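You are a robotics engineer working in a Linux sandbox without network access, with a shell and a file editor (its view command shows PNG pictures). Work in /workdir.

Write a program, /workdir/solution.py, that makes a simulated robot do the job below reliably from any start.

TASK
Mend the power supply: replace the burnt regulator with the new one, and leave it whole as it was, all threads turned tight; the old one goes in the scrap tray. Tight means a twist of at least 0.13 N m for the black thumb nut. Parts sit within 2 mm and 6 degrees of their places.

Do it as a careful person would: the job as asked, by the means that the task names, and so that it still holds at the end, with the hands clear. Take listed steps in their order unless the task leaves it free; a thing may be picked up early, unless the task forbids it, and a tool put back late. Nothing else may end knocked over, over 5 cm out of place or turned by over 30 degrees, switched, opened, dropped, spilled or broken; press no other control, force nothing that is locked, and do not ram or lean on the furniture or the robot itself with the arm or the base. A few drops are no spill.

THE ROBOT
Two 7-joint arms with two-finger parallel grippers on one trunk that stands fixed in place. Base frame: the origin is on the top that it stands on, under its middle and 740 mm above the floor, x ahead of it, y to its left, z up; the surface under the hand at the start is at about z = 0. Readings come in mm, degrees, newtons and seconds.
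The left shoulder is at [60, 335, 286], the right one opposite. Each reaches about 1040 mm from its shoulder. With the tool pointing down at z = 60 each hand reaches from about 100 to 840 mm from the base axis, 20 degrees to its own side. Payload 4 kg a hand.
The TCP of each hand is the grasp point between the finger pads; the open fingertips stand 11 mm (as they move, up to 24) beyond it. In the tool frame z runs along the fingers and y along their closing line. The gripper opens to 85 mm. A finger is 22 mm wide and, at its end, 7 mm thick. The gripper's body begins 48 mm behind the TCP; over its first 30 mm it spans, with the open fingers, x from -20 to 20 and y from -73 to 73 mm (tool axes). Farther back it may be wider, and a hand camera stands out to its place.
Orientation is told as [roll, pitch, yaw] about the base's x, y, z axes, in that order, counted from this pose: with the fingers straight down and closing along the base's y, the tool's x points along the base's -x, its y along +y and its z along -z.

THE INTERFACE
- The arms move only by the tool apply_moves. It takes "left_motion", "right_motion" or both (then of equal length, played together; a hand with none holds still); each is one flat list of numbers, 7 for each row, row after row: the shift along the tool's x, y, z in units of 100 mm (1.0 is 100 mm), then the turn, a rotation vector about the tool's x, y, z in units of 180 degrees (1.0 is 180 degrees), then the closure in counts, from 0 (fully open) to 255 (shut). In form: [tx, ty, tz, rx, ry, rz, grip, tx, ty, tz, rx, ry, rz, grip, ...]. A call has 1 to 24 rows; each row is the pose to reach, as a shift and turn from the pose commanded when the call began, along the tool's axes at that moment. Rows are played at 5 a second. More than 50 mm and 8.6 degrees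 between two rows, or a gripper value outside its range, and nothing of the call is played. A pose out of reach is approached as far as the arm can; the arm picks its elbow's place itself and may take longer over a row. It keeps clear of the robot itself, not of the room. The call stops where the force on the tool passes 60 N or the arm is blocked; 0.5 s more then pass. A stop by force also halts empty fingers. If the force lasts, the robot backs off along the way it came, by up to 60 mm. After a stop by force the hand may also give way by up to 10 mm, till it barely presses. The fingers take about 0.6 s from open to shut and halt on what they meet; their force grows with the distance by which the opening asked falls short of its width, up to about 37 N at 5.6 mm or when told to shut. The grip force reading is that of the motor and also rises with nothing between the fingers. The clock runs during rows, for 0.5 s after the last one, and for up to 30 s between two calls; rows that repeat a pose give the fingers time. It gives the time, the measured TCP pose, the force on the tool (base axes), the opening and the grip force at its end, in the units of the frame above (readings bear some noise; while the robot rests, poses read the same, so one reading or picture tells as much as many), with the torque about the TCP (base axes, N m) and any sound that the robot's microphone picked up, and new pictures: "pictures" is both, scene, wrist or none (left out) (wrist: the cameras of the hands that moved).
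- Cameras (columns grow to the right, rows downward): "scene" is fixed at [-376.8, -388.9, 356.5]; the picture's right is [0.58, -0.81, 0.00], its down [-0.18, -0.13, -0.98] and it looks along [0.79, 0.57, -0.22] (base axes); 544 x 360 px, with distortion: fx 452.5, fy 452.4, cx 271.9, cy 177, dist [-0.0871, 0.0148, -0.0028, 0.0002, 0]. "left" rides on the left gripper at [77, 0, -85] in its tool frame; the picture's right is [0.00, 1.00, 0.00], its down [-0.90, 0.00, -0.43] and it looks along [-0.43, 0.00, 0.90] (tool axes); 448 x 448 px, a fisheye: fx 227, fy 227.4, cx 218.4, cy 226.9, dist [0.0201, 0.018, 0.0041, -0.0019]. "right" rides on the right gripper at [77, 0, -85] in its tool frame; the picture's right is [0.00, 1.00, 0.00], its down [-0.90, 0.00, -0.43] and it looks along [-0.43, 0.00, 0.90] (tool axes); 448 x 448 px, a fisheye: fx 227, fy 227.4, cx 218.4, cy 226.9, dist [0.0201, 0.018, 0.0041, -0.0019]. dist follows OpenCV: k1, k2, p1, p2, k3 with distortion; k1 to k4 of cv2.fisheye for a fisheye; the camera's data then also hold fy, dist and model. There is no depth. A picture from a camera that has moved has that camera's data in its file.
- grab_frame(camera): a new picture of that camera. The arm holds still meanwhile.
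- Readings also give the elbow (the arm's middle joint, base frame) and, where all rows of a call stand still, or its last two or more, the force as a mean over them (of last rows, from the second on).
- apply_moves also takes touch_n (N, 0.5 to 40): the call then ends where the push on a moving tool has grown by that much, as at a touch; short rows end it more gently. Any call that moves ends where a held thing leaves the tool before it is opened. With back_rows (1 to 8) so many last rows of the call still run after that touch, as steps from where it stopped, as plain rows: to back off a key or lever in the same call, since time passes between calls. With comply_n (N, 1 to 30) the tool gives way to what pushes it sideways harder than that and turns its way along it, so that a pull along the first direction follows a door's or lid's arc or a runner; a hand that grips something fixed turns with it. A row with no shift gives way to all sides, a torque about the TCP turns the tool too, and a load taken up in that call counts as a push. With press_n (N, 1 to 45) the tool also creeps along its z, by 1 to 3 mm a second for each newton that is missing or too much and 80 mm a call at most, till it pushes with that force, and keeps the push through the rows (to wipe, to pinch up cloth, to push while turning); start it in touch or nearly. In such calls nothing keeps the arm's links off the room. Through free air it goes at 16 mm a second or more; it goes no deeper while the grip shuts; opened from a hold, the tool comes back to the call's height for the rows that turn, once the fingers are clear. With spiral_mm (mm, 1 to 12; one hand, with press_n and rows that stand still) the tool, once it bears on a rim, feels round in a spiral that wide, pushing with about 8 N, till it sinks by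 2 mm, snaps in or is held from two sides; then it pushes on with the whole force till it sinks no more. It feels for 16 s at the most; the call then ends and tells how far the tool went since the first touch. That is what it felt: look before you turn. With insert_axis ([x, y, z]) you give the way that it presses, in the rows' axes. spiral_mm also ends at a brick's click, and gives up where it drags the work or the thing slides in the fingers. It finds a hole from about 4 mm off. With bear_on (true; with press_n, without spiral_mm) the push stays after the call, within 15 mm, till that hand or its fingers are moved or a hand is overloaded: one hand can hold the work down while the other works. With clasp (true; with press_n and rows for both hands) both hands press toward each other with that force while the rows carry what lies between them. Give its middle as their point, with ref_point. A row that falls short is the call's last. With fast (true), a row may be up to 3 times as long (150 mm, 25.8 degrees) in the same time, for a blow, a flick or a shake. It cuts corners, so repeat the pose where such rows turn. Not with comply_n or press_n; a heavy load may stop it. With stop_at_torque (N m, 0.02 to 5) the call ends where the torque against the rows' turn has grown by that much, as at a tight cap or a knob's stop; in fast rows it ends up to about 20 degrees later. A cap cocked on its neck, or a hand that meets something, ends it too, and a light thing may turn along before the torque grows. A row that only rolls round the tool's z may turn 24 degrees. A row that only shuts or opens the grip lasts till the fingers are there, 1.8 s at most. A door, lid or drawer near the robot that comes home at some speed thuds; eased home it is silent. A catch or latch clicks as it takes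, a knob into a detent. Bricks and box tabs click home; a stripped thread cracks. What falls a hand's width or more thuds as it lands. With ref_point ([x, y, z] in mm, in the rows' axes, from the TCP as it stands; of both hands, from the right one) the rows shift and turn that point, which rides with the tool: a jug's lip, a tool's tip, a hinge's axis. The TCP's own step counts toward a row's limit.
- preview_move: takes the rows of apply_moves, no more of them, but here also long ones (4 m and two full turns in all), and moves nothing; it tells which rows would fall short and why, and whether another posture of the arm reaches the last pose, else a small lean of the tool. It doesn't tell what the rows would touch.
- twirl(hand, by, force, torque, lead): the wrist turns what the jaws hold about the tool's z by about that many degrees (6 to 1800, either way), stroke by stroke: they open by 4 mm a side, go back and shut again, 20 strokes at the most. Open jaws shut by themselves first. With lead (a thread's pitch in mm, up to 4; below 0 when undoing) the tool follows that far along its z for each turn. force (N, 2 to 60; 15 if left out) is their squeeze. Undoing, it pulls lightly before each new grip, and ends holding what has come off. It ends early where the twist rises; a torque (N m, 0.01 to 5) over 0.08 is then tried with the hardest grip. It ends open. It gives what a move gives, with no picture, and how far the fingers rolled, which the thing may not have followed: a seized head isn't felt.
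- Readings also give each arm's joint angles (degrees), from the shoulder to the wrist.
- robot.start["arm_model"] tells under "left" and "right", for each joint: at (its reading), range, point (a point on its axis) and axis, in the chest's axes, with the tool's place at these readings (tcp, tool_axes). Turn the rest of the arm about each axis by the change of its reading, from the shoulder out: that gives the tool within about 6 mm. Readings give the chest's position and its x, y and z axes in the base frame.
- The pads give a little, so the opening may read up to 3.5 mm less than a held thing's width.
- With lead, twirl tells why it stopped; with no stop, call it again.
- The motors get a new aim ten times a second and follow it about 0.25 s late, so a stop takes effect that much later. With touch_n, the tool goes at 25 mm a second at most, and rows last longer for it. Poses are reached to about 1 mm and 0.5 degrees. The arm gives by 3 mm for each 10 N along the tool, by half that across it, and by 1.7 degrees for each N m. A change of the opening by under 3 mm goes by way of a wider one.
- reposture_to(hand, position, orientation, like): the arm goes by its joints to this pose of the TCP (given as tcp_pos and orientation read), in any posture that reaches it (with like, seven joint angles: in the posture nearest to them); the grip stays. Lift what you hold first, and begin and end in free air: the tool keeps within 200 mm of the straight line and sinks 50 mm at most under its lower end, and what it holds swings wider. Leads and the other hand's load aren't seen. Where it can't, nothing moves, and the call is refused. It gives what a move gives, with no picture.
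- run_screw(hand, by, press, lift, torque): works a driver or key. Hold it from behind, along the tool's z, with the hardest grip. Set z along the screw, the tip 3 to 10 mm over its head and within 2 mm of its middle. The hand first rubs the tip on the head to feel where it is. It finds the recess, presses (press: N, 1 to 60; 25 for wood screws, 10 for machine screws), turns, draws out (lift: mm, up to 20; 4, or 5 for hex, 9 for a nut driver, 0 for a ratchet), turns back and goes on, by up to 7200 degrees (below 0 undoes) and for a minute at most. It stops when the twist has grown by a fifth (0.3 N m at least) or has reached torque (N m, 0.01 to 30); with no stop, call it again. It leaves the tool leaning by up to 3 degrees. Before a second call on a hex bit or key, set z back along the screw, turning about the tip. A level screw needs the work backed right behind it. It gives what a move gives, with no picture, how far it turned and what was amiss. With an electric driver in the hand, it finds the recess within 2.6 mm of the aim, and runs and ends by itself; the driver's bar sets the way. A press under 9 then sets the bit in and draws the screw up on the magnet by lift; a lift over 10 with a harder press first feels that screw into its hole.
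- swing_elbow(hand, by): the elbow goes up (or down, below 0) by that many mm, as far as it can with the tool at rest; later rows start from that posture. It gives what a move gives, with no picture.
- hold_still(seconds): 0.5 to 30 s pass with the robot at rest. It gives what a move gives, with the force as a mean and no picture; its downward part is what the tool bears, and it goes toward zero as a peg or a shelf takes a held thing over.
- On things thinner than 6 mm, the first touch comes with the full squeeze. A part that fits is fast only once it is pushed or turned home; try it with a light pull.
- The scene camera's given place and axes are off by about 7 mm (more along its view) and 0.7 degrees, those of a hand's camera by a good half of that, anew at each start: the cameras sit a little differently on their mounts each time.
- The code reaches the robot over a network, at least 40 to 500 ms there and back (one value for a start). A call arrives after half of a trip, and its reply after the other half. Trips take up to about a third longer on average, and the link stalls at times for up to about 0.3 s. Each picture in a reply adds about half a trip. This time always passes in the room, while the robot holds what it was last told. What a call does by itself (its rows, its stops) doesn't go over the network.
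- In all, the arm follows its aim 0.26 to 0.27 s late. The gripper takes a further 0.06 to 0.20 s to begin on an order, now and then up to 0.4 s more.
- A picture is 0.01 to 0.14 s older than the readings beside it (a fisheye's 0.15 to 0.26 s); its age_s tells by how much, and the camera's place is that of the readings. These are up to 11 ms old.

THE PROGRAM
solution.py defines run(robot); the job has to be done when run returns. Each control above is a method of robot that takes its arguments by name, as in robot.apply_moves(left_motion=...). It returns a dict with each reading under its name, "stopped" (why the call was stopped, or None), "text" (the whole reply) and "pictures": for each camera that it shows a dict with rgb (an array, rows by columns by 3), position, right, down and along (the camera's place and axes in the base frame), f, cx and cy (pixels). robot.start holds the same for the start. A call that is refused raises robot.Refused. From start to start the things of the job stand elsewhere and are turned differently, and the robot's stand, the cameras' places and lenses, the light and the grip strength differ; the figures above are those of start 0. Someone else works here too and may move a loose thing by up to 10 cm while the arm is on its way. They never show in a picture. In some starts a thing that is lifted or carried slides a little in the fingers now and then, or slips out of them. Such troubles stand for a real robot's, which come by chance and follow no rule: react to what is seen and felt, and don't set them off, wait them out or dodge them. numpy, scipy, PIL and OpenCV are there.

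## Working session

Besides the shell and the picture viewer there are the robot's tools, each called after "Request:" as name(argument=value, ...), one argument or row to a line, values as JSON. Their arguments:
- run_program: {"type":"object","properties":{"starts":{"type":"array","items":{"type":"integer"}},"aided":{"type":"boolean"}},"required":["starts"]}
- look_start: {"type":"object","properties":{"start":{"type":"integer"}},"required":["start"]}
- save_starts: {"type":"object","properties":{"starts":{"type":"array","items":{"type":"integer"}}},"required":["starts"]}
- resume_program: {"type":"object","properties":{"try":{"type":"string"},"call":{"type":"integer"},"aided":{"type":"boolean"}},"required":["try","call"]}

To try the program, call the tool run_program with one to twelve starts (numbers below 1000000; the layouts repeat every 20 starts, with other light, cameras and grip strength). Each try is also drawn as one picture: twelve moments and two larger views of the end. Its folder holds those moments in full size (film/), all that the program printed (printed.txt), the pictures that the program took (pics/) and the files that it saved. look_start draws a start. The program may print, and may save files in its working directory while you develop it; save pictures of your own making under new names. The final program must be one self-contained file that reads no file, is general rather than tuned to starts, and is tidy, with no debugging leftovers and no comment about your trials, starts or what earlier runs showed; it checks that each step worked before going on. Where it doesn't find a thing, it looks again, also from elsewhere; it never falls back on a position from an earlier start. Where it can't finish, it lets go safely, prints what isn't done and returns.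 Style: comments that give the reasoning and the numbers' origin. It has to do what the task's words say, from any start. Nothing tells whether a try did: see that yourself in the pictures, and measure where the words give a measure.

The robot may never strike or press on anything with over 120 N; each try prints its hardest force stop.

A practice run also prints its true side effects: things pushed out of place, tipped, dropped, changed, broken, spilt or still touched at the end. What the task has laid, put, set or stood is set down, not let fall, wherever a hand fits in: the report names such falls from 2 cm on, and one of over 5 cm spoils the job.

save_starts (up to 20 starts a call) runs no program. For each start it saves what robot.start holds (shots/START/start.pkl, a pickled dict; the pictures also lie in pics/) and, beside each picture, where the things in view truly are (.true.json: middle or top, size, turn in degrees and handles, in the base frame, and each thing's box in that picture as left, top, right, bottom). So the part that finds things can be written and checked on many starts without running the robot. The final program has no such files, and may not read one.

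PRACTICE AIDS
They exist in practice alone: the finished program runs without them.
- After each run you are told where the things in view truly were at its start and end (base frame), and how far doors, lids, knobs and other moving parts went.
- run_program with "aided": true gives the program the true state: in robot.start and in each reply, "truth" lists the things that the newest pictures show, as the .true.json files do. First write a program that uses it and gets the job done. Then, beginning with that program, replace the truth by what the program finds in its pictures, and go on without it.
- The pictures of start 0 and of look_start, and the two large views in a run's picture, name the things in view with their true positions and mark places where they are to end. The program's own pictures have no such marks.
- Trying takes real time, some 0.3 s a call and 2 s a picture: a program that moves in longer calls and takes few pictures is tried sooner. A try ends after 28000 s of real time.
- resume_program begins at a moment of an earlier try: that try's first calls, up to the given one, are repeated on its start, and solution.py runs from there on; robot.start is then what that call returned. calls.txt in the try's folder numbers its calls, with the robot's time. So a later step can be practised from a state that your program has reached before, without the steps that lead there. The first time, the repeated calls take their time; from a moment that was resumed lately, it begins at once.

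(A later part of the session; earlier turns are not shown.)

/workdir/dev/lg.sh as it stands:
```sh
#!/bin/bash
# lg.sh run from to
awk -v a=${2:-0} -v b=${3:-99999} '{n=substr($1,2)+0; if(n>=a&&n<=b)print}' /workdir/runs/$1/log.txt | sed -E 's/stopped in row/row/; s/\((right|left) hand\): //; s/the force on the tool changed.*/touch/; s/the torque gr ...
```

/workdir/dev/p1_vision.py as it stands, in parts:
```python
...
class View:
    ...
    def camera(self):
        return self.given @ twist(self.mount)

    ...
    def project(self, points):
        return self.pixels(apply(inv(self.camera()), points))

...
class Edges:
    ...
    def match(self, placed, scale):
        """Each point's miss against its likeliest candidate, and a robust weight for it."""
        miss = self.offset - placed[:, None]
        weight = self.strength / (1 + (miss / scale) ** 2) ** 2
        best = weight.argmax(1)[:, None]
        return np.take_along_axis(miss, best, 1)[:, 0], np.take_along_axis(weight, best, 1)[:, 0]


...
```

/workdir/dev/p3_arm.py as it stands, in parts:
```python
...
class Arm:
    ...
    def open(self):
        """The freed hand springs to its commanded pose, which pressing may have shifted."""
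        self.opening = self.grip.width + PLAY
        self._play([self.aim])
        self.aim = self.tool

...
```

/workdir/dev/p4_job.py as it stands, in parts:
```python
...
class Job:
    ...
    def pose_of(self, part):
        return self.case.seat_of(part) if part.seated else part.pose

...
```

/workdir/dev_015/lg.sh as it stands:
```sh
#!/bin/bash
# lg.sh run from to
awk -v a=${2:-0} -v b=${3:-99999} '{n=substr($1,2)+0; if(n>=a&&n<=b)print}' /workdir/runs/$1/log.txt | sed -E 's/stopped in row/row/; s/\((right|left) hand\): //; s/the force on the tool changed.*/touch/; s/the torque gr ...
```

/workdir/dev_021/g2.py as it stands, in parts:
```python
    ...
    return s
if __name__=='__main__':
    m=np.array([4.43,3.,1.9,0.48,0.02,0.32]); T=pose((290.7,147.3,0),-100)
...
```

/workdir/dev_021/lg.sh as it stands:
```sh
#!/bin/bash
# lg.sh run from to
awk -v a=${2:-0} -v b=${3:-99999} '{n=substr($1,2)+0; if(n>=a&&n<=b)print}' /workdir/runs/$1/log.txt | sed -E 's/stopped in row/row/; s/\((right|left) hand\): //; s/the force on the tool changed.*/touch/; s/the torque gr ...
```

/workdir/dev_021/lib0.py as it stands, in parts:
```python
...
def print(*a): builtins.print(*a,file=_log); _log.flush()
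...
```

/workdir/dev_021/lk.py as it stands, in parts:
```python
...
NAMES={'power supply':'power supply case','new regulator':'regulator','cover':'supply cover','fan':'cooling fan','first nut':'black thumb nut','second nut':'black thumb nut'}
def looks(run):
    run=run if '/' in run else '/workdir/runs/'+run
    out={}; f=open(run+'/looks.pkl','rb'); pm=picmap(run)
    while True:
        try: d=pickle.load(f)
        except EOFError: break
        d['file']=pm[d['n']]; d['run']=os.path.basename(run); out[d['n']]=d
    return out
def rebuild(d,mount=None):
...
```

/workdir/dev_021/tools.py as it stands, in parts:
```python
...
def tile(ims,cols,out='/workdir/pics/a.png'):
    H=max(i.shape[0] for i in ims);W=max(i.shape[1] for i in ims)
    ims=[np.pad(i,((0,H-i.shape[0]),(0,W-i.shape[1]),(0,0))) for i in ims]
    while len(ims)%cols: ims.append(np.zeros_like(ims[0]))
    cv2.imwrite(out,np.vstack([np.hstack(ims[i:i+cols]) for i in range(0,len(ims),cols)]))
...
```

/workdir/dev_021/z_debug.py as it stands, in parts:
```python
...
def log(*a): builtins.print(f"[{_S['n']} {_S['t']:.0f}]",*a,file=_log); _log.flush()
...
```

Request:
run_program(
  starts=[80,81,82,83,84,85,86,87,88,89,90,91],
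  aided=true,
)

```text
start 80: the program ran to its end; ended at 1002 s after 616 calls; force stops 0; side effects: none; picture: runs/022_start80/film.png
truly, at the start (base frame, mm): power supply case middle [285.0, 149.0, 55.0], turned -100.0 degrees; regulator middle [160.0, 57.0, 7.0], turned 171.0 degrees; supply cover middle [290.0, 148.0, 84.0], turned -100.0 degrees; black thumb nut middle [299.0, 199.0, 109.0], turned -100.0 degrees; black thumb nut middle [282.0, 96.0, 109.0], turned -100.0 degrees; scrap tray top [307.0, -84.0, 4.0], turned -44.0 degrees; oscilloscope time knob middle [576.0, 489.0, 115.0], turned to 0.0 degrees (shut 0.0, open 270.0); oscilloscope scale knob middle [574.0, 531.0, 115.0], turned to 0.0 degrees (shut 0.0, open 270.0); oscilloscope level knob middle [575.0, 511.0, 72.0], turned to 0.0 degrees (shut 0.0, open 270.0); fifth socket switch middle [756.0, 435.0, 337.0], turned to -7.0 degrees (shut -7.0, open 7.0); sixth socket switch middle [756.0, 405.0, 337.0], turned to 7.0 degrees (shut -7.0, open 7.0); power supply leaflet middle [565.0, 116.0, 133.0], turned -93.0 degrees; scrap tray middle [307.0, -84.0, 13.0], turned -44.0 degrees; oscilloscope middle [644.0, 620.0, 80.0], turned -87.0 degrees
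truly, at the end (base frame, mm): power supply case middle [283.0, 148.0, 55.0], turned -100.0 degrees; regulator middle [289.0, 147.0, 55.0], turned -100.0 degrees; supply cover middle [289.0, 148.0, 84.0], turned -100.0 degrees; black thumb nut middle [298.0, 199.0, 109.0], turned 139.0 degrees; black thumb nut middle [280.0, 96.0, 109.0], turned 90.0 degrees; burnt regulator middle [310.0, -80.0, 11.0], turned -134.0 degrees; scrap tray top [307.0, -84.0, 4.0], turned -44.0 degrees; power supply leaflet middle [565.0, 116.0, 133.0], turned -93.0 degrees; oscilloscope scale knob middle [574.0, 531.0, 115.0], turned to 0.0 degrees (shut 0.0, open 270.0); oscilloscope time knob middle [576.0, 489.0, 115.0], turned to 0.0 degrees (shut 0.0, open 270.0); oscilloscope level knob middle [575.0, 511.0, 72.0], turned to 0.0 degrees (shut 0.0, open 270.0); scrap tray middle [307.0, -84.0, 13.0], turned -44.0 degrees; oscilloscope middle [644.0, 620.0, 80.0], turned -87.0 degrees
truly, parts that move: oscilloscope time knob turns from 0 (shut) to 270 (open) degrees: 0 at the start, 0 to 0 on the way, 0 at the end; oscilloscope scale knob turns from 0 (shut) to 270 (open) degrees: 0 at the start, 0 to 0 on the way, 0 at the end; oscilloscope level knob turns from 0 (shut) to 270 (open) degrees: 0 at the start, 0 to 0 on the way, 0 at the end; fifth socket switch turns from -7 (shut) to 7 (open) degrees: -7 at the start, -7 to -7 on the way, -7 at the end; sixth socket switch turns from -7 (shut) to 7 (open) degrees: 7 at the start, 7 to 7 on the way, 7 at the end; tool box lid turns from 0 (shut) to 105 (open) degrees: -0 at the start, -0 to -0 on the way, -0 at the end
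[615] Done: the new regulator is in, the supply is closed, and the burnt one is in the scrap tray.

start 81: the program ran to its end; ended at 494 s after 270 calls; force stops 0; side effects: none; picture: runs/022_start81/film.png
truly, at the start (base frame, mm): power supply case middle [274.0, 233.0, 55.0], turned -92.0 degrees; regulator middle [354.0, 48.0, 7.0], turned -39.0 degrees; supply cover middle [280.0, 233.0, 84.0], turned -92.0 degrees; black thumb nut middle [282.0, 285.0, 109.0], turned -92.0 degrees; black thumb nut middle [278.0, 181.0, 109.0], turned -92.0 degrees; scrap tray top [434.0, -160.0, 4.0], turned -90.0 degrees; power supply leaflet middle [537.0, 183.0, 133.0], turned -88.0 degrees; oscilloscope scale knob middle [674.0, 531.0, 115.0], turned to 0.0 degrees (shut 0.0, open 270.0); scrap tray middle [434.0, -160.0, 13.0], turned -90.0 degrees; oscilloscope time knob middle [676.0, 489.0, 115.0], turned to 0.0 degrees (shut 0.0, open 270.0); oscilloscope level knob middle [675.0, 511.0, 72.0], turned to 0.0 degrees (shut 0.0, open 270.0); oscilloscope middle [744.0, 620.0, 80.0], turned -87.0 degrees; sixth socket switch middle [856.0, 405.0, 337.0], turned to 7.0 degrees (shut -7.0, open 7.0)
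truly, at the end (base frame, mm): power supply case middle [274.0, 233.0, 55.0], turned -92.0 degrees; regulator middle [354.0, 48.0, 7.0], turned -39.0 degrees; supply cover middle [269.0, 225.0, 91.0], turned -92.0 degrees; black thumb nut middle [274.0, 20.0, 6.0], turned -83.0 degrees; black thumb nut middle [143.0, 152.0, 6.0], turned 70.0 degrees; scrap tray top [434.0, -160.0, 4.0], turned -90.0 degrees; power supply leaflet middle [537.0, 183.0, 133.0], turned -88.0 degrees; oscilloscope scale knob middle [674.0, 531.0, 115.0], turned to 0.0 degrees (shut 0.0, open 270.0)
truly, parts that move: oscilloscope scale knob turns from 0 (shut) to 270 (open) degrees: 0 at the start, 0 to 0 on the way, 0 at the end; oscilloscope time knob turns from 0 (shut) to 270 (open) degrees: 0 at the start, 0 to 0 on the way, 0 at the end; oscilloscope level knob turns from 0 (shut) to 270 (open) degrees: 0 at the start, 0 to 0 on the way, 0 at the end; sixth socket switch turns from -7 (shut) to 7 (open) degrees: 7 at the start, 7 to 7 on the way, 7 at the end; tool box lid turns from 0 (shut) to 105 (open) degrees: -0 at the start, -0 to -0 on the way, -0 at the end
[218] Trying again: the cover slipped out.
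[270] Stopped: the cover is nowhere to be seen. Not done: take off the cover; take off the fan; take off the heat sink; put the burnt regulator in the scrap tray; fit the new regulator; fit the heat sink; fit the fan; fit the cover; screw the first nut tight; screw the second nut tight.

start 82: the program ran to its end; ended at 1262 s after 623 calls; force stops 0; side effects: none; picture: runs/022_start82/film.png
truly, at the start (base frame, mm): power supply case middle [327.0, 224.0, 55.0], turned -47.0 degrees; regulator middle [281.0, -35.0, 7.0], turned -12.0 degrees; supply cover middle [332.0, 228.0, 84.0], turned -47.0 degrees; black thumb nut middle [296.0, 266.0, 109.0], turned -47.0 degrees; black thumb nut middle [367.0, 190.0, 109.0], turned -47.0 degrees; scrap tray top [384.0, -60.0, 4.0], turned -90.0 degrees; scrap tray middle [384.0, -60.0, 13.0], turned -90.0 degrees; oscilloscope time knob middle [626.0, 589.0, 115.0], turned to 0.0 degrees (shut 0.0, open 270.0); oscilloscope scale knob middle [624.0, 631.0, 115.0], turned to 0.0 degrees (shut 0.0, open 270.0); oscilloscope level knob middle [625.0, 611.0, 72.0], turned to 0.0 degrees (shut 0.0, open 270.0); power supply leaflet middle [647.0, 189.0, 133.0], turned -90.0 degrees; sixth socket switch middle [806.0, 505.0, 337.0], turned to 7.0 degrees (shut -7.0, open 7.0); fifth socket switch middle [806.0, 535.0, 337.0], turned to -7.0 degrees (shut -7.0, open 7.0); tool box lid middle [663.0, -280.0, 167.0], turned to -0.0 degrees (shut 0.0, open 105.0)
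truly, at the end (base frame, mm): power supply case middle [328.0, 224.0, 55.0], turned -47.0 degrees; regulator middle [333.0, 228.0, 55.0], turned -47.0 degrees; supply cover middle [332.0, 228.0, 84.0], turned -47.0 degrees; black thumb nut middle [297.0, 266.0, 109.0], turned 97.0 degrees; black thumb nut middle [368.0, 190.0, 109.0], turned -7.0 degrees; burnt regulator middle [386.0, -59.0, 11.0], turned -135.0 degrees; scrap tray top [384.0, -60.0, 4.0], turned -90.0 degrees; oscilloscope time knob middle [626.0, 589.0, 115.0], turned to 0.0 degrees (shut 0.0, open 270.0); power supply leaflet middle [647.0, 189.0, 133.0], turned -90.0 degrees; oscilloscope level knob middle [625.0, 611.0, 72.0], turned to 0.0 degrees (shut 0.0, open 270.0); scrap tray middle [384.0, -60.0, 13.0], turned -90.0 degrees
truly, parts that move: oscilloscope time knob turns from 0 (shut) to 270 (open) degrees: 0 at the start, 0 to 0 on the way, 0 at the end; oscilloscope scale knob turns from 0 (shut) to 270 (open) degrees: 0 at the start, 0 to 0 on the way, 0 at the end; oscilloscope level knob turns from 0 (shut) to 270 (open) degrees: 0 at the start, 0 to 0 on the way, 0 at the end; sixth socket switch turns from -7 (shut) to 7 (open) degrees: 7 at the start, 7 to 7 on the way, 7 at the end; fifth socket switch turns from -7 (shut) to 7 (open) degrees: -7 at the start, -7 to -7 on the way, -7 at the end; tool box lid turns from 0 (shut) to 105 (open) degrees: -0 at the start, -0 to -0 on the way, -0 at the end
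[622] Done: the new regulator is in, the supply is closed, and the burnt one is in the scrap tray.

start 83: the program ran to its end; ended at 1021 s after 573 calls; force stops 0; side effects: none; picture: runs/022_start83/film.png
truly, at the start (base frame, mm): power supply case middle [235.0, 141.0, 55.0], turned -119.0 degrees; regulator middle [264.0, -29.0, 7.0], turned -116.0 degrees; supply cover middle [241.0, 138.0, 84.0], turned -119.0 degrees; black thumb nut middle [266.0, 184.0, 109.0], turned -119.0 degrees; black thumb nut middle [215.0, 93.0, 109.0], turned -119.0 degrees; scrap tray top [384.0, -160.0, 4.0], turned -90.0 degrees; oscilloscope time knob middle [626.0, 489.0, 115.0], turned to 0.0 degrees (shut 0.0, open 270.0); oscilloscope scale knob middle [624.0, 531.0, 115.0], turned to 0.0 degrees (shut 0.0, open 270.0); oscilloscope level knob middle [625.0, 511.0, 72.0], turned to 0.0 degrees (shut 0.0, open 270.0); power supply leaflet middle [625.0, 53.0, 133.0], turned -88.0 degrees; scrap tray middle [384.0, -160.0, 13.0], turned -90.0 degrees; fifth socket switch middle [806.0, 435.0, 337.0], turned to -7.0 degrees (shut -7.0, open 7.0); sixth socket switch middle [806.0, 405.0, 337.0], turned to 7.0 degrees (shut -7.0, open 7.0); oscilloscope middle [694.0, 620.0, 80.0], turned -87.0 degrees; oscilloscope power button middle [619.0, 742.0, 19.0], slid to -0.0 (shut 0.0, open 2.0)
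truly, at the end (base frame, mm): power supply case middle [237.0, 140.0, 55.0], turned -119.0 degrees; regulator middle [242.0, 138.0, 55.0], turned -119.0 degrees; supply cover middle [242.0, 137.0, 84.0], turned -119.0 degrees; black thumb nut middle [267.0, 183.0, 109.0], turned 23.0 degrees; black thumb nut middle [216.0, 92.0, 109.0], turned 16.0 degrees; burnt regulator middle [387.0, -159.0, 11.0], turned -135.0 degrees; scrap tray top [384.0, -160.0, 4.0], turned -90.0 degrees; oscilloscope scale knob middle [624.0, 531.0, 115.0], turned to 0.0 degrees (shut 0.0, open 270.0); oscilloscope time knob middle [626.0, 489.0, 115.0], turned to 0.0 degrees (shut 0.0, open 270.0); power supply leaflet middle [625.0, 53.0, 133.0], turned -88.0 degrees; oscilloscope level knob middle [625.0, 511.0, 72.0], turned to 0.0 degrees (shut 0.0, open 270.0)
truly, parts that move: oscilloscope time knob turns from 0 (shut) to 270 (open) degrees: 0 at the start, 0 to 0 on the way, 0 at the end; oscilloscope scale knob turns from 0 (shut) to 270 (open) degrees: 0 at the start, 0 to 0 on the way, 0 at the end; oscilloscope level knob turns from 0 (shut) to 270 (open) degrees: 0 at the start, 0 to 0 on the way, 0 at the end; fifth socket switch turns from -7 (shut) to 7 (open) degrees: -7 at the start, -7 to -7 on the way, -7 at the end; sixth socket switch turns from -7 (shut) to 7 (open) degrees: 7 at the start, 7 to 7 on the way, 7 at the end; oscilloscope power button slides from 0 (shut) to 2 (open) mm: -0 at the start, -0 to -0 on the way, -0 at the end; tool box lid turns from 0 (shut) to 105 (open) degrees: -0 at the start, -0 to -0 on the way, -0 at the end
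[572] Done: the new regulator is in, the supply is closed, and the burnt one is in the scrap tray.

start 84: the program ran to its end; ended at 1050 s after 644 calls; force stops 0; side effects: none; picture: runs/022_start84/film.png
truly, at the start (base frame, mm): power supply case middle [284.0, 233.0, 55.0], turned -114.0 degrees; regulator middle [194.0, -42.0, 7.0], turned 133.0 degrees; supply cover middle [290.0, 230.0, 84.0], turned -114.0 degrees; black thumb nut middle [311.0, 278.0, 109.0], turned -114.0 degrees; black thumb nut middle [269.0, 183.0, 109.0], turned -114.0 degrees; scrap tray top [352.0, 27.0, 4.0], turned -170.0 degrees; power supply leaflet middle [577.0, 4.0, 133.0], turned -91.0 degrees; scrap tray middle [352.0, 27.0, 13.0], turned -170.0 degrees; oscilloscope scale knob middle [674.0, 481.0, 115.0], turned to 0.0 degrees (shut 0.0, open 270.0); oscilloscope time knob middle [676.0, 439.0, 115.0], turned to 0.0 degrees (shut 0.0, open 270.0); oscilloscope level knob middle [675.0, 461.0, 72.0], turned to 0.0 degrees (shut 0.0, open 270.0)
truly, at the end (base frame, mm): power supply case middle [285.0, 232.0, 55.0], turned -114.0 degrees; regulator middle [290.0, 229.0, 55.0], turned -114.0 degrees; supply cover middle [290.0, 230.0, 84.0], turned -114.0 degrees; black thumb nut middle [311.0, 278.0, 109.0], turned 86.0 degrees; black thumb nut middle [269.0, 182.0, 109.0], turned 35.0 degrees; burnt regulator middle [353.0, 28.0, 11.0], turned -125.0 degrees; scrap tray top [352.0, 27.0, 4.0], turned -170.0 degrees; scrap tray middle [352.0, 27.0, 13.0], turned -170.0 degrees; power supply leaflet middle [577.0, 4.0, 133.0], turned -91.0 degrees; oscilloscope time knob middle [676.0, 439.0, 115.0], turned to 0.0 degrees (shut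 0.0, open 270.0); oscilloscope scale knob middle [674.0, 481.0, 115.0], turned to 0.0 degrees (shut 0.0, open 270.0)
truly, parts that move: oscilloscope scale knob turns from 0 (shut) to 270 (open) degrees: 0 at the start, 0 to 0 on the way, 0 at the end; oscilloscope time knob turns from 0 (shut) to 270 (open) degrees: 0 at the start, 0 to 0 on the way, 0 at the end; oscilloscope level knob turns from 0 (shut) to 270 (open) degrees: 0 at the start, 0 to 0 on the way, 0 at the end
[643] Done: the new regulator is in, the supply is closed, and the burnt one is in the scrap tray.

start 85: the program ran to its end; ended at 1058 s after 585 calls; force stops 0; side effects: none; picture: runs/022_start85/film.png
truly, at the start (base frame, mm): power supply case middle [445.0, 241.0, 55.0], turned -76.0 degrees; regulator middle [279.0, -47.0, 7.0], turned 174.0 degrees; supply cover middle [450.0, 243.0, 84.0], turned -76.0 degrees; black thumb nut middle [438.0, 293.0, 109.0], turned -76.0 degrees; black thumb nut middle [463.0, 192.0, 109.0], turned -76.0 degrees; scrap tray top [413.0, -37.0, 4.0], turned 170.0 degrees; scrap tray middle [413.0, -37.0, 13.0], turned 170.0 degrees; oscilloscope time knob middle [676.0, 539.0, 115.0], turned to 0.0 degrees (shut 0.0, open 270.0); oscilloscope scale knob middle [674.0, 581.0, 115.0], turned to 0.0 degrees (shut 0.0, open 270.0); oscilloscope level knob middle [675.0, 561.0, 72.0], turned to 0.0 degrees (shut 0.0, open 270.0); power supply leaflet middle [684.0, 161.0, 133.0], turned -82.0 degrees
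truly, at the end (base frame, mm): power supply case middle [443.0, 243.0, 55.0], turned -76.0 degrees; supply cover middle [449.0, 244.0, 84.0], turned -76.0 degrees; black thumb nut middle [437.0, 295.0, 109.0], turned 71.0 degrees; black thumb nut middle [462.0, 194.0, 109.0], turned 22.0 degrees; burnt regulator middle [413.0, -35.0, 11.0], turned -55.0 degrees; scrap tray top [413.0, -37.0, 4.0], turned 170.0 degrees; power supply leaflet middle [684.0, 161.0, 133.0], turned -82.0 degrees; oscilloscope time knob middle [676.0, 539.0, 115.0], turned to 0.0 degrees (shut 0.0, open 270.0); oscilloscope scale knob middle [674.0, 581.0, 115.0], turned to 0.0 degrees (shut 0.0, open 270.0); oscilloscope level knob middle [675.0, 561.0, 72.0], turned to 0.0 degrees (shut 0.0, open 270.0); scrap tray middle [413.0, -37.0, 13.0], turned 170.0 degrees
truly, parts that move: oscilloscope time knob turns from 0 (shut) to 270 (open) degrees: 0 at the start, 0 to 0 on the way, 0 at the end; oscilloscope scale knob turns from 0 (shut) to 270 (open) degrees: 0 at the start, 0 to 0 on the way, 0 at the end; oscilloscope level knob turns from 0 (shut) to 270 (open) degrees: 0 at the start, 0 to 0 on the way, 0 at the end; tool box lid turns from 0 (shut) to 105 (open) degrees: -0 at the start, -0 to -0 on the way, -0 at the end; sixth socket switch turns from -7 (shut) to 7 (open) degrees: 7 at the start, 7 to 7 on the way, 7 at the end; fifth socket switch turns from -7 (shut) to 7 (open) degrees: -7 at the start, -7 to -7 on the way, -7 at the end; oscilloscope power button slides from 0 (shut) to 2 (open) mm: -0 at the start, -0 to -0 on the way, -0 at the end
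[584] Done: the new regulator is in, the supply is closed, and the burnt one is in the scrap tray.

start 86: the program ran to its end; ended at 1144 s after 595 calls; force stops 0; side effects: none; picture: runs/022_start86/film.png
truly, at the start (base frame, mm): power supply case middle [196.0, 91.0, 55.0], turned -66.0 degrees; regulator middle [394.0, -157.0, 7.0], turned 104.0 degrees; supply cover middle [202.0, 94.0, 84.0], turned -66.0 degrees; black thumb nut middle [181.0, 141.0, 109.0], turned -66.0 degrees; black thumb nut middle [223.0, 46.0, 109.0], turned -66.0 degrees; scrap tray top [434.0, -310.0, 4.0], turned -90.0 degrees; oscilloscope time knob middle [676.0, 339.0, 115.0], turned to 0.0 degrees (shut 0.0, open 270.0); oscilloscope scale knob middle [674.0, 381.0, 115.0], turned to 0.0 degrees (shut 0.0, open 270.0); oscilloscope level knob middle [675.0, 361.0, 72.0], turned to 0.0 degrees (shut 0.0, open 270.0); power supply leaflet middle [589.0, 70.0, 133.0], turned -96.0 degrees; scrap tray middle [434.0, -310.0, 13.0], turned -90.0 degrees; fifth socket switch middle [856.0, 285.0, 337.0], turned to -7.0 degrees (shut -7.0, open 7.0); sixth socket switch middle [856.0, 255.0, 337.0], turned to 7.0 degrees (shut -7.0, open 7.0); oscilloscope middle [744.0, 470.0, 80.0], turned -87.0 degrees
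truly, at the end (base frame, mm): power supply case middle [196.0, 90.0, 55.0], turned -67.0 degrees; regulator middle [202.0, 92.0, 55.0], turned -67.0 degrees; supply cover middle [201.0, 92.0, 84.0], turned -67.0 degrees; black thumb nut middle [181.0, 140.0, 109.0], turned 66.0 degrees; black thumb nut middle [222.0, 44.0, 109.0], turned 84.0 degrees; burnt regulator middle [436.0, -310.0, 11.0], turned -178.0 degrees; scrap tray top [434.0, -310.0, 4.0], turned -90.0 degrees; power supply leaflet middle [589.0, 70.0, 133.0], turned -96.0 degrees
truly, parts that move: oscilloscope time knob turns from 0 (shut) to 270 (open) degrees: 0 at the start, 0 to 0 on the way, 0 at the end; oscilloscope scale knob turns from 0 (shut) to 270 (open) degrees: 0 at the start, 0 to 0 on the way, 0 at the end; oscilloscope level knob turns from 0 (shut) to 270 (open) degrees: 0 at the start, 0 to 0 on the way, 0 at the end; fifth socket switch turns from -7 (shut) to 7 (open) degrees: -7 at the start, -7 to -7 on the way, -7 at the end; sixth socket switch turns from -7 (shut) to 7 (open) degrees: 7 at the start, 7 to 7 on the way, 7 at the end; tool box lid turns from 0 (shut) to 105 (open) degrees: -0 at the start, -0 to -0 on the way, -0 at the end
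[203] Trying again: the second nut slipped out.
[594] Done: the new regulator is in, the supply is closed, and the burnt one is in the scrap tray.

start 87: the program ran to its end; ended at 1109 s after 600 calls; force stops 0; side effects: none; picture: runs/022_start87/film.png
truly, at the start (base frame, mm): power supply case middle [264.0, 27.0, 55.0], turned -69.0 degrees; regulator middle [175.0, -150.0, 7.0], turned 122.0 degrees; supply cover middle [270.0, 29.0, 84.0], turned -69.0 degrees; black thumb nut middle [251.0, 77.0, 109.0], turned -69.0 degrees; black thumb nut middle [289.0, -20.0, 109.0], turned -69.0 degrees; scrap tray top [307.0, -163.0, 4.0], turned -85.0 degrees; power supply leaflet middle [552.0, 47.0, 133.0], turned -69.0 degrees; oscilloscope time knob middle [576.0, 389.0, 115.0], turned to 0.0 degrees (shut 0.0, open 270.0); oscilloscope scale knob middle [574.0, 431.0, 115.0], turned to 0.0 degrees (shut 0.0, open 270.0); scrap tray middle [307.0, -163.0, 13.0], turned -85.0 degrees; oscilloscope level knob middle [575.0, 411.0, 72.0], turned to 0.0 degrees (shut 0.0, open 270.0); sixth socket switch middle [756.0, 305.0, 337.0], turned to 7.0 degrees (shut -7.0, open 7.0); fifth socket switch middle [756.0, 335.0, 337.0], turned to -7.0 degrees (shut -7.0, open 7.0); tool box lid middle [613.0, -480.0, 167.0], turned to -0.0 degrees (shut 0.0, open 105.0)
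truly, at the end (base frame, mm): power supply case middle [264.0, 28.0, 55.0], turned -69.0 degrees; supply cover middle [270.0, 30.0, 84.0], turned -69.0 degrees; black thumb nut middle [251.0, 79.0, 109.0], turned 71.0 degrees; black thumb nut middle [289.0, -18.0, 109.0], turned 52.0 degrees; burnt regulator middle [309.0, -160.0, 11.0], turned -85.0 degrees; scrap tray top [307.0, -163.0, 4.0], turned -85.0 degrees; power supply leaflet middle [552.0, 47.0, 133.0], turned -69.0 degrees; scrap tray middle [307.0, -163.0, 13.0], turned -85.0 degrees; tool box lid middle [613.0, -480.0, 167.0], turned to -0.0 degrees (shut 0.0, open 105.0); tool box middle [614.0, -480.0, 62.0], turned -92.0 degrees
truly, parts that move: oscilloscope time knob turns from 0 (shut) to 270 (open) degrees: 0 at the start, 0 to 0 on the way, 0 at the end; oscilloscope scale knob turns from 0 (shut) to 270 (open) degrees: 0 at the start, 0 to 0 on the way, 0 at the end; oscilloscope level knob turns from 0 (shut) to 270 (open) degrees: 0 at the start, 0 to 0 on the way, 0 at the end; sixth socket switch turns from -7 (shut) to 7 (open) degrees: 7 at the start, 7 to 7 on the way, 7 at the end; fifth socket switch turns from -7 (shut) to 7 (open) degrees: -7 at the start, -7 to -7 on the way, -7 at the end; tool box lid turns from 0 (shut) to 105 (open) degrees: -0 at the start, -0 to -0 on the way, -0 at the end; oscilloscope power button slides from 0 (shut) to 2 (open) mm: -0 at the start, -0 to -0 on the way, -0 at the end
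[599] Done: the new regulator is in, the supply is closed, and the burnt one is in the scrap tray.

start 88: the program ran to its end; ended at 930 s after 583 calls; force stops 0; side effects: none; picture: runs/022_start88/film.png
truly, at the start (base frame, mm): power supply case middle [389.0, 138.0, 55.0], turned -95.0 degrees; regulator middle [383.0, -17.0, 7.0], turned 103.0 degrees; supply cover middle [395.0, 137.0, 84.0], turned -95.0 degrees; black thumb nut middle [399.0, 189.0, 109.0], turned -95.0 degrees; black thumb nut middle [391.0, 86.0, 109.0], turned -95.0 degrees; scrap tray top [303.0, -171.0, 4.0], turned 165.0 degrees; scrap tray middle [303.0, -171.0, 13.0], turned 165.0 degrees; oscilloscope time knob middle [676.0, 439.0, 115.0], turned to 0.0 degrees (shut 0.0, open 270.0); oscilloscope scale knob middle [674.0, 481.0, 115.0], turned to 0.0 degrees (shut 0.0, open 270.0); oscilloscope level knob middle [675.0, 461.0, 72.0], turned to 0.0 degrees (shut 0.0, open 270.0); power supply leaflet middle [683.0, 86.0, 133.0], turned -80.0 degrees
truly, at the end (base frame, mm): power supply case middle [389.0, 139.0, 55.0], turned -95.0 degrees; supply cover middle [395.0, 138.0, 84.0], turned -95.0 degrees; black thumb nut middle [399.0, 190.0, 109.0], turned 56.0 degrees; black thumb nut middle [391.0, 86.0, 109.0], turned 93.0 degrees; burnt regulator middle [302.0, -172.0, 11.0], turned -61.0 degrees; scrap tray top [303.0, -171.0, 4.0], turned 164.0 degrees; power supply leaflet middle [683.0, 86.0, 133.0], turned -80.0 degrees; oscilloscope time knob middle [676.0, 439.0, 115.0], turned to 0.0 degrees (shut 0.0, open 270.0); oscilloscope scale knob middle [674.0, 481.0, 115.0], turned to 0.0 degrees (shut 0.0, open 270.0); oscilloscope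 level knob middle [675.0, 461.0, 72.0], turned to 0.0 degrees (shut 0.0, open 270.0)
truly, parts that move: oscilloscope time knob turns from 0 (shut) to 270 (open) degrees: 0 at the start, 0 to 0 on the way, 0 at the end; oscilloscope scale knob turns from 0 (shut) to 270 (open) degrees: 0 at the start, 0 to 0 on the way, 0 at the end; oscilloscope level knob turns from 0 (shut) to 270 (open) degrees: 0 at the start, 0 to 0 on the way, 0 at the end; tool box lid turns from 0 (shut) to 105 (open) degrees: -0 at the start, -0 to -0 on the way, -0 at the end
[582] Done: the new regulator is in, the supply is closed, and the burnt one is in the scrap tray.

start 89: the program ran to its end; ended at 1225 s after 636 calls; force stops 0; side effects: none; picture: runs/022_start89/film.png
truly, at the start (base frame, mm): power supply case middle [304.0, -57.0, 55.0], turned 10.0 degrees; regulator middle [71.0, -80.0, 7.0], turned -17.0 degrees; supply cover middle [303.0, -51.0, 84.0], turned 10.0 degrees; black thumb nut middle [252.0, -61.0, 109.0], turned 10.0 degrees; black thumb nut middle [354.0, -42.0, 109.0], turned 10.0 degrees; scrap tray top [16.0, 160.0, 4.0], turned 90.0 degrees
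truly, at the end (base frame, mm): power supply case middle [305.0, -60.0, 55.0], turned 10.0 degrees; regulator middle [304.0, -54.0, 55.0], turned 11.0 degrees; supply cover middle [304.0, -54.0, 84.0], turned 10.0 degrees; black thumb nut middle [253.0, -63.0, 109.0], turned 105.0 degrees; black thumb nut middle [355.0, -44.0, 109.0], turned 37.0 degrees; burnt regulator middle [18.0, 157.0, 11.0], turned 90.0 degrees; scrap tray top [16.0, 160.0, 4.0], turned 90.0 degrees; scrap tray middle [16.0, 160.0, 13.0], turned 90.0 degrees
truly, parts that move: tool box lid turns from 0 (shut) to 105 (open) degrees: -0 at the start, -0 to -0 on the way, -0 at the end
[334] Trying again: the new regulator needs another grip.
[635] Done: the new regulator is in, the supply is closed, and the burnt one is in the scrap tray.

start 90: the program ran to its end; ended at 1133 s after 651 calls; force stops 0; side effects: none; picture: runs/022_start90/film.png
truly, at the start (base frame, mm): power supply case middle [133.0, 130.0, 55.0], turned -105.0 degrees; regulator middle [277.0, -248.0, 7.0], turned -89.0 degrees; supply cover middle [139.0, 129.0, 84.0], turned -105.0 degrees; black thumb nut middle [153.0, 179.0, 109.0], turned -105.0 degrees; black thumb nut middle [126.0, 79.0, 109.0], turned -105.0 degrees; scrap tray top [282.0, -105.0, 4.0], turned 54.0 degrees; oscilloscope scale knob middle [574.0, 481.0, 115.0], turned to 0.0 degrees (shut 0.0, open 270.0); oscilloscope time knob middle [576.0, 439.0, 115.0], turned to 0.0 degrees (shut 0.0, open 270.0); oscilloscope level knob middle [575.0, 461.0, 72.0], turned to 0.0 degrees (shut 0.0, open 270.0); oscilloscope middle [644.0, 570.0, 80.0], turned -87.0 degrees; power supply leaflet middle [593.0, 49.0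, 133.0], turned -89.0 degrees; scrap tray middle [282.0, -105.0, 13.0], turned 54.0 degrees
truly, at the end (base frame, mm): power supply case middle [134.0, 130.0, 55.0], turned -105.0 degrees; supply cover middle [140.0, 128.0, 84.0], turned -105.0 degrees; black thumb nut middle [154.0, 178.0, 109.0], turned 35.0 degrees; black thumb nut middle [126.0, 78.0, 109.0], turned 48.0 degrees; burnt regulator middle [284.0, -107.0, 11.0], turned -126.0 degrees; scrap tray top [282.0, -105.0, 4.0], turned 54.0 degrees; oscilloscope scale knob middle [574.0, 481.0, 115.0], turned to 0.0 degrees (shut 0.0, open 270.0); oscilloscope time knob middle [576.0, 439.0, 115.0], turned to 0.0 degrees (shut 0.0, open 270.0); oscilloscope level knob middle [575.0, 461.0, 72.0], turned to 0.0 degrees (shut 0.0, open 270.0); scrap tray middle [282.0, -105.0, 13.0], turned 54.0 degrees; oscilloscope middle [644.0, 570.0, 80.0], turned -87.0 degrees
truly, parts that move: oscilloscope scale knob turns from 0 (shut) to 270 (open) degrees: 0 at the start, 0 to 0 on the way, 0 at the end; oscilloscope time knob turns from 0 (shut) to 270 (open) degrees: 0 at the start, 0 to 0 on the way, 0 at the end; oscilloscope level knob turns from 0 (shut) to 270 (open) degrees: 0 at the start, 0 to 0 on the way, 0 at the end; oscilloscope power button slides from 0 (shut) to 2 (open) mm: -0 at the start, -0 to -0 on the way, -0 at the end; tool box lid turns from 0 (shut) to 105 (open) degrees: -0 at the start, -0 to -0 on the way, -0 at the end
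[308] Trying again: the new regulator has moved.
[315] Trying again: the new regulator was not where it was last seen.
[650] Done: the new regulator is in, the supply is closed, and the burnt one is in the scrap tray.

start 91: the program ran to its end; ended at 1073 s after 624 calls; force stops 0; side effects: none; picture: runs/022_start91/film.png
truly, at the start (base frame, mm): power supply case middle [344.0, 230.0, 55.0], turned -22.0 degrees; regulator middle [216.0, 52.0, 7.0], turned -60.0 degrees; supply cover middle [346.0, 236.0, 84.0], turned -22.0 degrees; black thumb nut middle [298.0, 255.0, 109.0], turned -22.0 degrees; black thumb nut middle [395.0, 217.0, 109.0], turned -22.0 degrees; scrap tray top [358.0, 3.0, 4.0], turned 95.0 degrees; scrap tray middle [358.0, 3.0, 13.0], turned 95.0 degrees; power supply leaflet middle [641.0, 122.0, 133.0], turned -97.0 degrees; oscilloscope time knob middle [676.0, 539.0, 115.0], turned to 0.0 degrees (shut 0.0, open 270.0); oscilloscope scale knob middle [674.0, 581.0, 115.0], turned to 0.0 degrees (shut 0.0, open 270.0); oscilloscope level knob middle [675.0, 561.0, 72.0], turned to 0.0 degrees (shut 0.0, open 270.0)
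truly, at the end (base frame, mm): power supply case middle [344.0, 228.0, 55.0], turned -22.0 degrees; regulator middle [346.0, 234.0, 55.0], turned -22.0 degrees; supply cover middle [346.0, 234.0, 84.0], turned -22.0 degrees; black thumb nut middle [297.0, 253.0, 109.0], turned 127.0 degrees; black thumb nut middle [394.0, 215.0, 109.0], turned 126.0 degrees; burnt regulator middle [359.0, 5.0, 11.0], turned 51.0 degrees; scrap tray top [358.0, 3.0, 4.0], turned 95.0 degrees; scrap tray middle [358.0, 3.0, 13.0], turned 95.0 degrees; power supply leaflet middle [641.0, 122.0, 133.0], turned -97.0 degrees; oscilloscope scale knob middle [674.0, 581.0, 115.0], turned to 0.0 degrees (shut 0.0, open 270.0); oscilloscope time knob middle [676.0, 539.0, 115.0], turned to 0.0 degrees (shut 0.0, open 270.0)
truly, parts that move: oscilloscope time knob turns from 0 (shut) to 270 (open) degrees: 0 at the start, 0 to 0 on the way, 0 at the end; oscilloscope scale knob turns from 0 (shut) to 270 (open) degrees: 0 at the start, 0 to 0 on the way, 0 at the end; oscilloscope level knob turns from 0 (shut) to 270 (open) degrees: 0 at the start, 0 to 0 on the way, 0 at the end
[382] Trying again: the hand fell short of its goal.
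[623] Done: the new regulator is in, the supply is closed, and the burnt one is in the scrap tray.
```

```bash
cd /workdir/dev; ./lg.sh 022_start81 195 230; ./lg.sh 022_start86 190 225; ./lg.sh 022_start91 370 395; grep -h "sits\| track power" ../runs/022*/log.txt | awk '{ if ($3=="sits") print "sits",$4,$(NF-14); }' | head -0; grep -h " track power" ../runs/022*/log.txt | awk '{print $7}' | sort -n | head -12 | tr '\n' ' '; grep -h " sits" ../runs/022*/log.txt | grep -o "sits [a-z ]* [TF][a-z]* .* [01]\.[0-9][0-9] " | awk '{print $2,$NF}' | sort | awk '{a[$1]=a[$1]" "$2} END{for(k in a)print k,a[k]}'
```

```text
[195 382]  free_spot 276.0 20.0 0.0 -150.0 0.0
[200 390]  measure second nut 0.74 held [ 0.   0.  24.9] 275.8 20.0 136.3 -150.0 0.3 TRUE [275.  19.] z134.0 y-83.0 t1
[202 399]   move {'touch_n': 4} [275.2, 20.4, 27.0] [-0.2, 0.0, -150.0] F [-0.1, -0.2, 1.3] T [0.0, 0.0, 0.01] gap 22.1 row 7 touch
[206 403]  track second nut True 1.00 273.8 19.5 0.0 -149.9 0.0 TRUE [274.  20.] z0.0 y-83.0 t0
[206 403] STEP 3 take off the cover real 558
[211 408]  track power supply True 0.72 279.3 232.0 0.0 -91.9 0.0 TRUE [280.  232.8] z0.0 y-92.0 t0
[214 411]  track power supply True 0.74 279.1 232.2 0.0 -91.9 0.0 TRUE [280.  232.8] z0.0 y-92.0 t0
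[217 416]  hold cover right 278.8 232.4 130.4 178.3 179.9 turn -71 held [ 0.3  0.  82.4] gap 12.2 F [0.3, 0.8, -0.5]
[218 418] PRINT Trying again: the cover slipped out.
[218 418] STEP 3 take off the cover real 576
[223 421]  spot cover False 278.0 233.3 135.2 -91.7 0.1 TRUE [269. 225.] z48.0 y-92.0 t11
[223 421]  sits cover False 279.1 232.2 0.0 -91.9 0.0 0.22 [0.4 2.4 0.  0.  0.  0.2] TRUE [269. 225.] z48.0 y-92.0 t11
[228 429]  spot cover False 278.0 233.3 135.2 -91.7 0.1 TRUE [269. 225.] z48.0 y-92.0 t11
[228 429]  sits cover False 279.1 232.2 0.0 -91.9 0.0 0.10 [-1.3 -0.5  0.   0.   0.   0.3] TRUE [269. 225.] z48.0 y-92.0 t11
[190 396]   pull 4.2 [180.1, 139.6, 134.9] [-3.4, 1.5, -4.6]
[197 412]   pull 0.4 [180.1, 139.1, 137.3] [-2.3, 2.3, -1.3]
[198 414]   pull -0.4 [181.2, 137.6, 139.2] [-0.6, 0.3, -0.9]
[199 415]   pull 0.2 [181.5, 138.1, 140.3] [0.2, -0.1, 0.1]
[199 415]  hold second nut right 181.5 138.1 140.3 25.6 179.8 turn 130 held [ 0.   0.  26.5] gap 22.1 F [0.2, -0.1, 0.1]
[201 417]  free_spot 348.0 116.0 0.0 -150.0 0.0
[203 423]   move {} [347.4, 116.1, 161.8] [-0.2, 0.1, -150.1] F [0.3, -0.1, -0.6] T [-0.03, -0.02, 0.03] gap 0.0  heard: thud
[203 423] PRINT Trying again: the second nut slipped out.
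[203 423] STEP 2 take off the second nut real 612
[208 428]  spot second nut True 338.7 116.7 0.0 -150.0 0.0 TRUE [338. 117.] z0.0 y-61.0 t0
[208 428] STEP 3 take off the cover real 618
[213 435]  track power supply True 0.83 201.6 91.3 0.0 -66.6 0.0 TRUE [201.5  92.3] z0.0 y-67.0 t0
[216 438]  track power supply True 0.83 201.5 91.4 0.0 -66.7 0.0 TRUE [201.5  92.3] z0.0 y-67.0 t0
[220 445]  hold cover right 202.0 91.9 130.4 -156.6 179.7 turn -48 held [-0.6 -0.  82.4] gap 12.0 F [-0.7, 2.0, 0.4]
[222 448]  free_spot 300.0 -52.0 0.0 30.0 0.0
[370 626]  track power supply True 0.79 345.9 234.5 0.0 -21.7 0.0 TRUE [346.2 235.6] z0.0 y-22.0 t0
[370 626]  measure heat sink 0.89 held [ 2.2  0.8 22.9] 346.4 233.7 85.0 -22.0 0.5 TRUE [346. 235.] z83.0 y-22.0 t0
[372 629]   move {'touch_n': 4} [344.8, 236.1, 97.2] [0.1, -0.1, 158.4] F [-0.5, -0.4, -0.7] T [0.01, 0.03, -0.06] gap 49.9 row 4 touch
[374 630]  measure heat sink 0.88 held [ 2.2  0.8 23.1] 346.5 234.6 74.6 -21.7 0.3 TRUE [346. 236.] z73.0 y-22.0 t0
[377 633]  measure heat sink 0.80 held [ 2.2  0.8 23.1] 347.1 234.5 63.2 -21.8 0.1 TRUE [347. 235.] z62.0 y-22.0 t0
[382 639] PRINT Trying again: the hand fell short of its goal.
[382 639] STEP 8 fit the heat sink real 837
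[388 643]  spot heat sink False 347.1 234.5 63.2 -21.8 0.1 TRUE [347. 235.] z62.0 y-22.0 t0
[388 643]  sits heat sink True 346.3 234.6 0.0 -21.8 0.0 0.98 [0.1 0.2 0.  0.  0.  0. ] TRUE [347. 235.] z62.0 y-22.0 t0
[388 643] STEP 9 fit the fan real 845
[393 651]  track fan True 0.98 228.5 -52.8 0.0 60.1 0.0 TRUE [229. -52.] z0.0 y60.0 t0
0.47 0.68 0.69 0.69 0.71 0.71 0.71 0.72 0.72 0.72 0.72 0.73 heat  0.77 0.79 0.81 0.83 0.83 0.92 0.97 0.98 0.98 0.98 1.00
fan  0.73 0.74 0.83 0.88 0.91 0.92 0.92 0.93 0.95 0.95 0.98
new  0.64 0.84 0.86 0.89 0.89 0.93 0.96 0.97 0.99 0.99 1.00
cover  0.00 0.10 0.17 0.22 0.30 0.35 0.37 0.38 0.53 0.55 0.73 0.79 0.84 0.85 0.86 0.86 0.87 0.91 0.96 0.97 0.98
```

```bash
cd /workdir/dev; cat > t9.py <<'EOF'
from lk import *
import sys
# raw crops of looks: run/n ...
ims=[]
for a in sys.argv[1:]:
    run,n=a.split('/'); L=looks(run); ns=[k for k in L if k>=int(n)][:3]
    for k in ns:
        d=L[k]; job,v=rebuild(d); im=cv2.resize((255*(v.rgb[:,:,::-1]/255)**0.7).astype(np.uint8),None,fx=1,fy=1); cv2.putText(im,f'{run} {k}',(5,15),0,0.5,(0,255,255),1); ims.append(im)
tile(ims,3)
EOF
python3 t9.py 022_start81/218
```

```text
(no output)
```

View /workdir/pics/a.png

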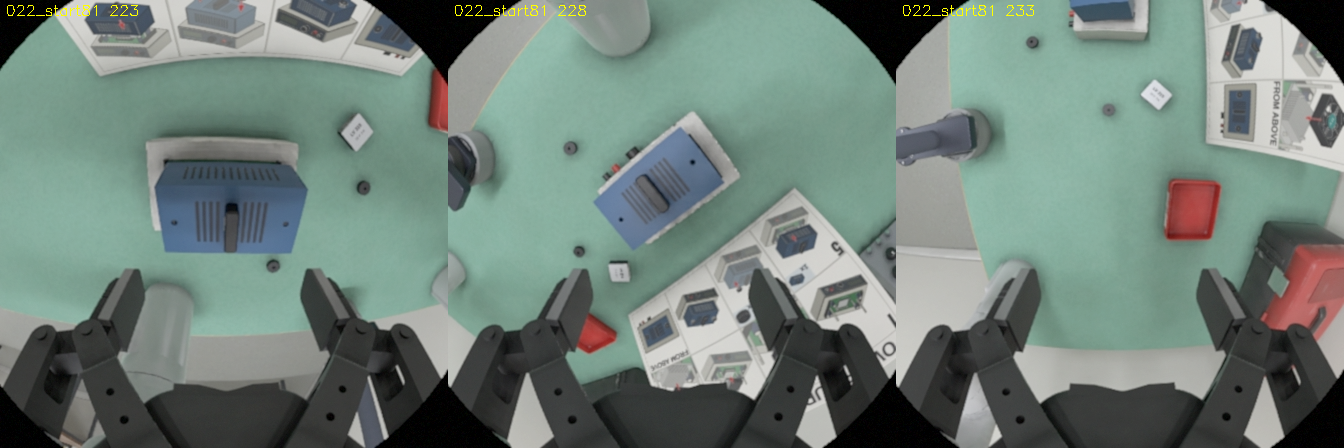

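```bash
cd /workdir/dev; cat > fall.py <<'EOF'
from lk import *
import re
def landings(pat='017_*'):
    out=[]
    for run in sorted(glob.glob('/workdir/runs/'+pat)):
        L=looks(run)
        for l in open(run+'/log.txt'):
            m=re.match(r'\[(\d+) \d+\] LANDED (.*?) (radius|height|\w+) rel',l)
            if not m: continue
            n=int(m[1]); ds=[L[k] for k in L if k<=n][-3:]; name=m[2]
            ds=[d for d in ds if d['things'][name][2]]
            c=[t for t in ds[-1]['truth'] if t['name']==NAMES.get(name,name) and 'centre' in t]
            if 'nut' in name and len(c)==2:
                job,v=rebuild(ds[-1]); o=next(x for x in job.nuts if x.name!=name); oT=job.pose_of(o); c.sort(key=lambda t:-np.hypot(*(oT[:2,3]-t['centre'][:2])))
            out.append(dict(run=os.path.basename(run),n=n,name=name,ds=ds,true=c[0]))
    return out
def crop(v,p,half,out=300):
    c=v.project(np.array(p,float)); r=half*227/np.linalg.norm(v.camera()[:3,3]-p); s=out/(2*r)
    M=np.array([[s,0,out/2-s*c[0]],[0,s,out/2-s*c[1]]])
    return cv2.warpAffine((255*(v.rgb[:,:,::-1]/255)**0.6).astype(np.uint8),M,(out,out),flags=cv2.INTER_CUBIC),M
if __name__=='__main__':
    A=landings(); ims=[]
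    for i,a in enumerate(A): print(i,a['run'],a['n'],a['name'],len(a['ds']),a['true']['centre'],a['true']['tilt'])
    for i in map(int,sys.argv[1:]):
        a=A[i]
        for d in a['ds']:
            job,v=rebuild(d); im,M=crop(v,a['true']['centre'],max(job.by[a['name']].size)*1.5+5,250); cv2.putText(im,str(i),(5,15),0,0.5,(0,255,255),1); ims.append(im)
        ims+=[0*ims[0]]*(-len(ims)%3)
    if ims: tile(ims,6)
EOF
python3 fall.py 1 17 19 26 6 21 15 23
```

```text
0 017_start21 184 second nut 3 [280.0, 254.0, 109.0] 0
1 017_start22 101 first nut 3 [457.0, 84.0, 11.0] 90
2 017_start22 182 second nut 3 [275.0, 249.0, 109.0] 0
3 017_start23 194 cover 3 [240.0, 138.0, 84.0] 0
4 017_start23 226 cover 3 [333.0, 68.0, 36.0] 164
5 017_start23 254 fan 3 [240.0, 137.0, 91.0] 0
6 017_start23 284 fan 3 [105.0, 165.0, 8.0] 180
7 017_start23 312 heat sink 3 [211.0, 156.0, 70.0] 21
8 017_start24 220 fan 3 [290.0, 230.0, 91.0] 0
9 017_start24 251 fan 3 [222.0, 81.0, 8.0] 180
10 017_start24 278 heat sink 3 [290.0, 230.0, 76.0] 0
11 017_start24 308 heat sink 3 [283.0, 120.0, 46.0] 54
12 017_start24 338 burnt regulator 3 [242.0, -91.0, 7.0] 0
13 017_start26 199 cover 3 [203.0, 93.0, 84.0] 0
14 017_start26 233 cover 3 [386.0, -97.0, 36.0] 180
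15 017_start26 261 fan 3 [203.0, 93.0, 91.0] 0
16 017_start26 292 fan 3 [213.0, 103.0, 94.0] 9
17 017_start27 101 first nut 3 [224.0, -42.0, 6.0] 180
18 017_start27 179 second nut 3 [238.0, 55.0, 109.0] 0
19 017_start28 107 first nut 3 [383.0, 123.0, 114.0] 90
20 017_start31 193 cover 3 [543.0, 222.0, 58.0] 138
21 017_start31 223 fan 3 [363.0, 140.0, 25.0] 90
22 017_start31 250 heat sink 3 [346.0, 235.0, 76.0] 0
23 017_start31 280 heat sink 3 [246.0, 177.0, 14.0] 169
24 017_start31 307 burnt regulator 3 [346.0, 235.0, 55.0] 0
25 017_start31 337 burnt regulator 3 [351.0, 244.0, 60.0] 0
26 017_start32 106 first nut 3 [283.0, -29.0, 112.0] 38
27 017_start33 183 second nut 3 [284.0, 175.0, 109.0] 0
28 017_start36 225 fan 3 [326.0, 193.0, 91.0] 0
29 017_start36 257 fan 3 [481.0, 207.0, 8.0] 180
30 017_start36 285 heat sink 3 [327.0, 190.0, 88.0] 0
31 017_start37 107 first nut 3 [235.0, 94.0, 6.0] 0
32 017_start37 188 second nut 3 [282.0, 160.0, 109.0] 0
```

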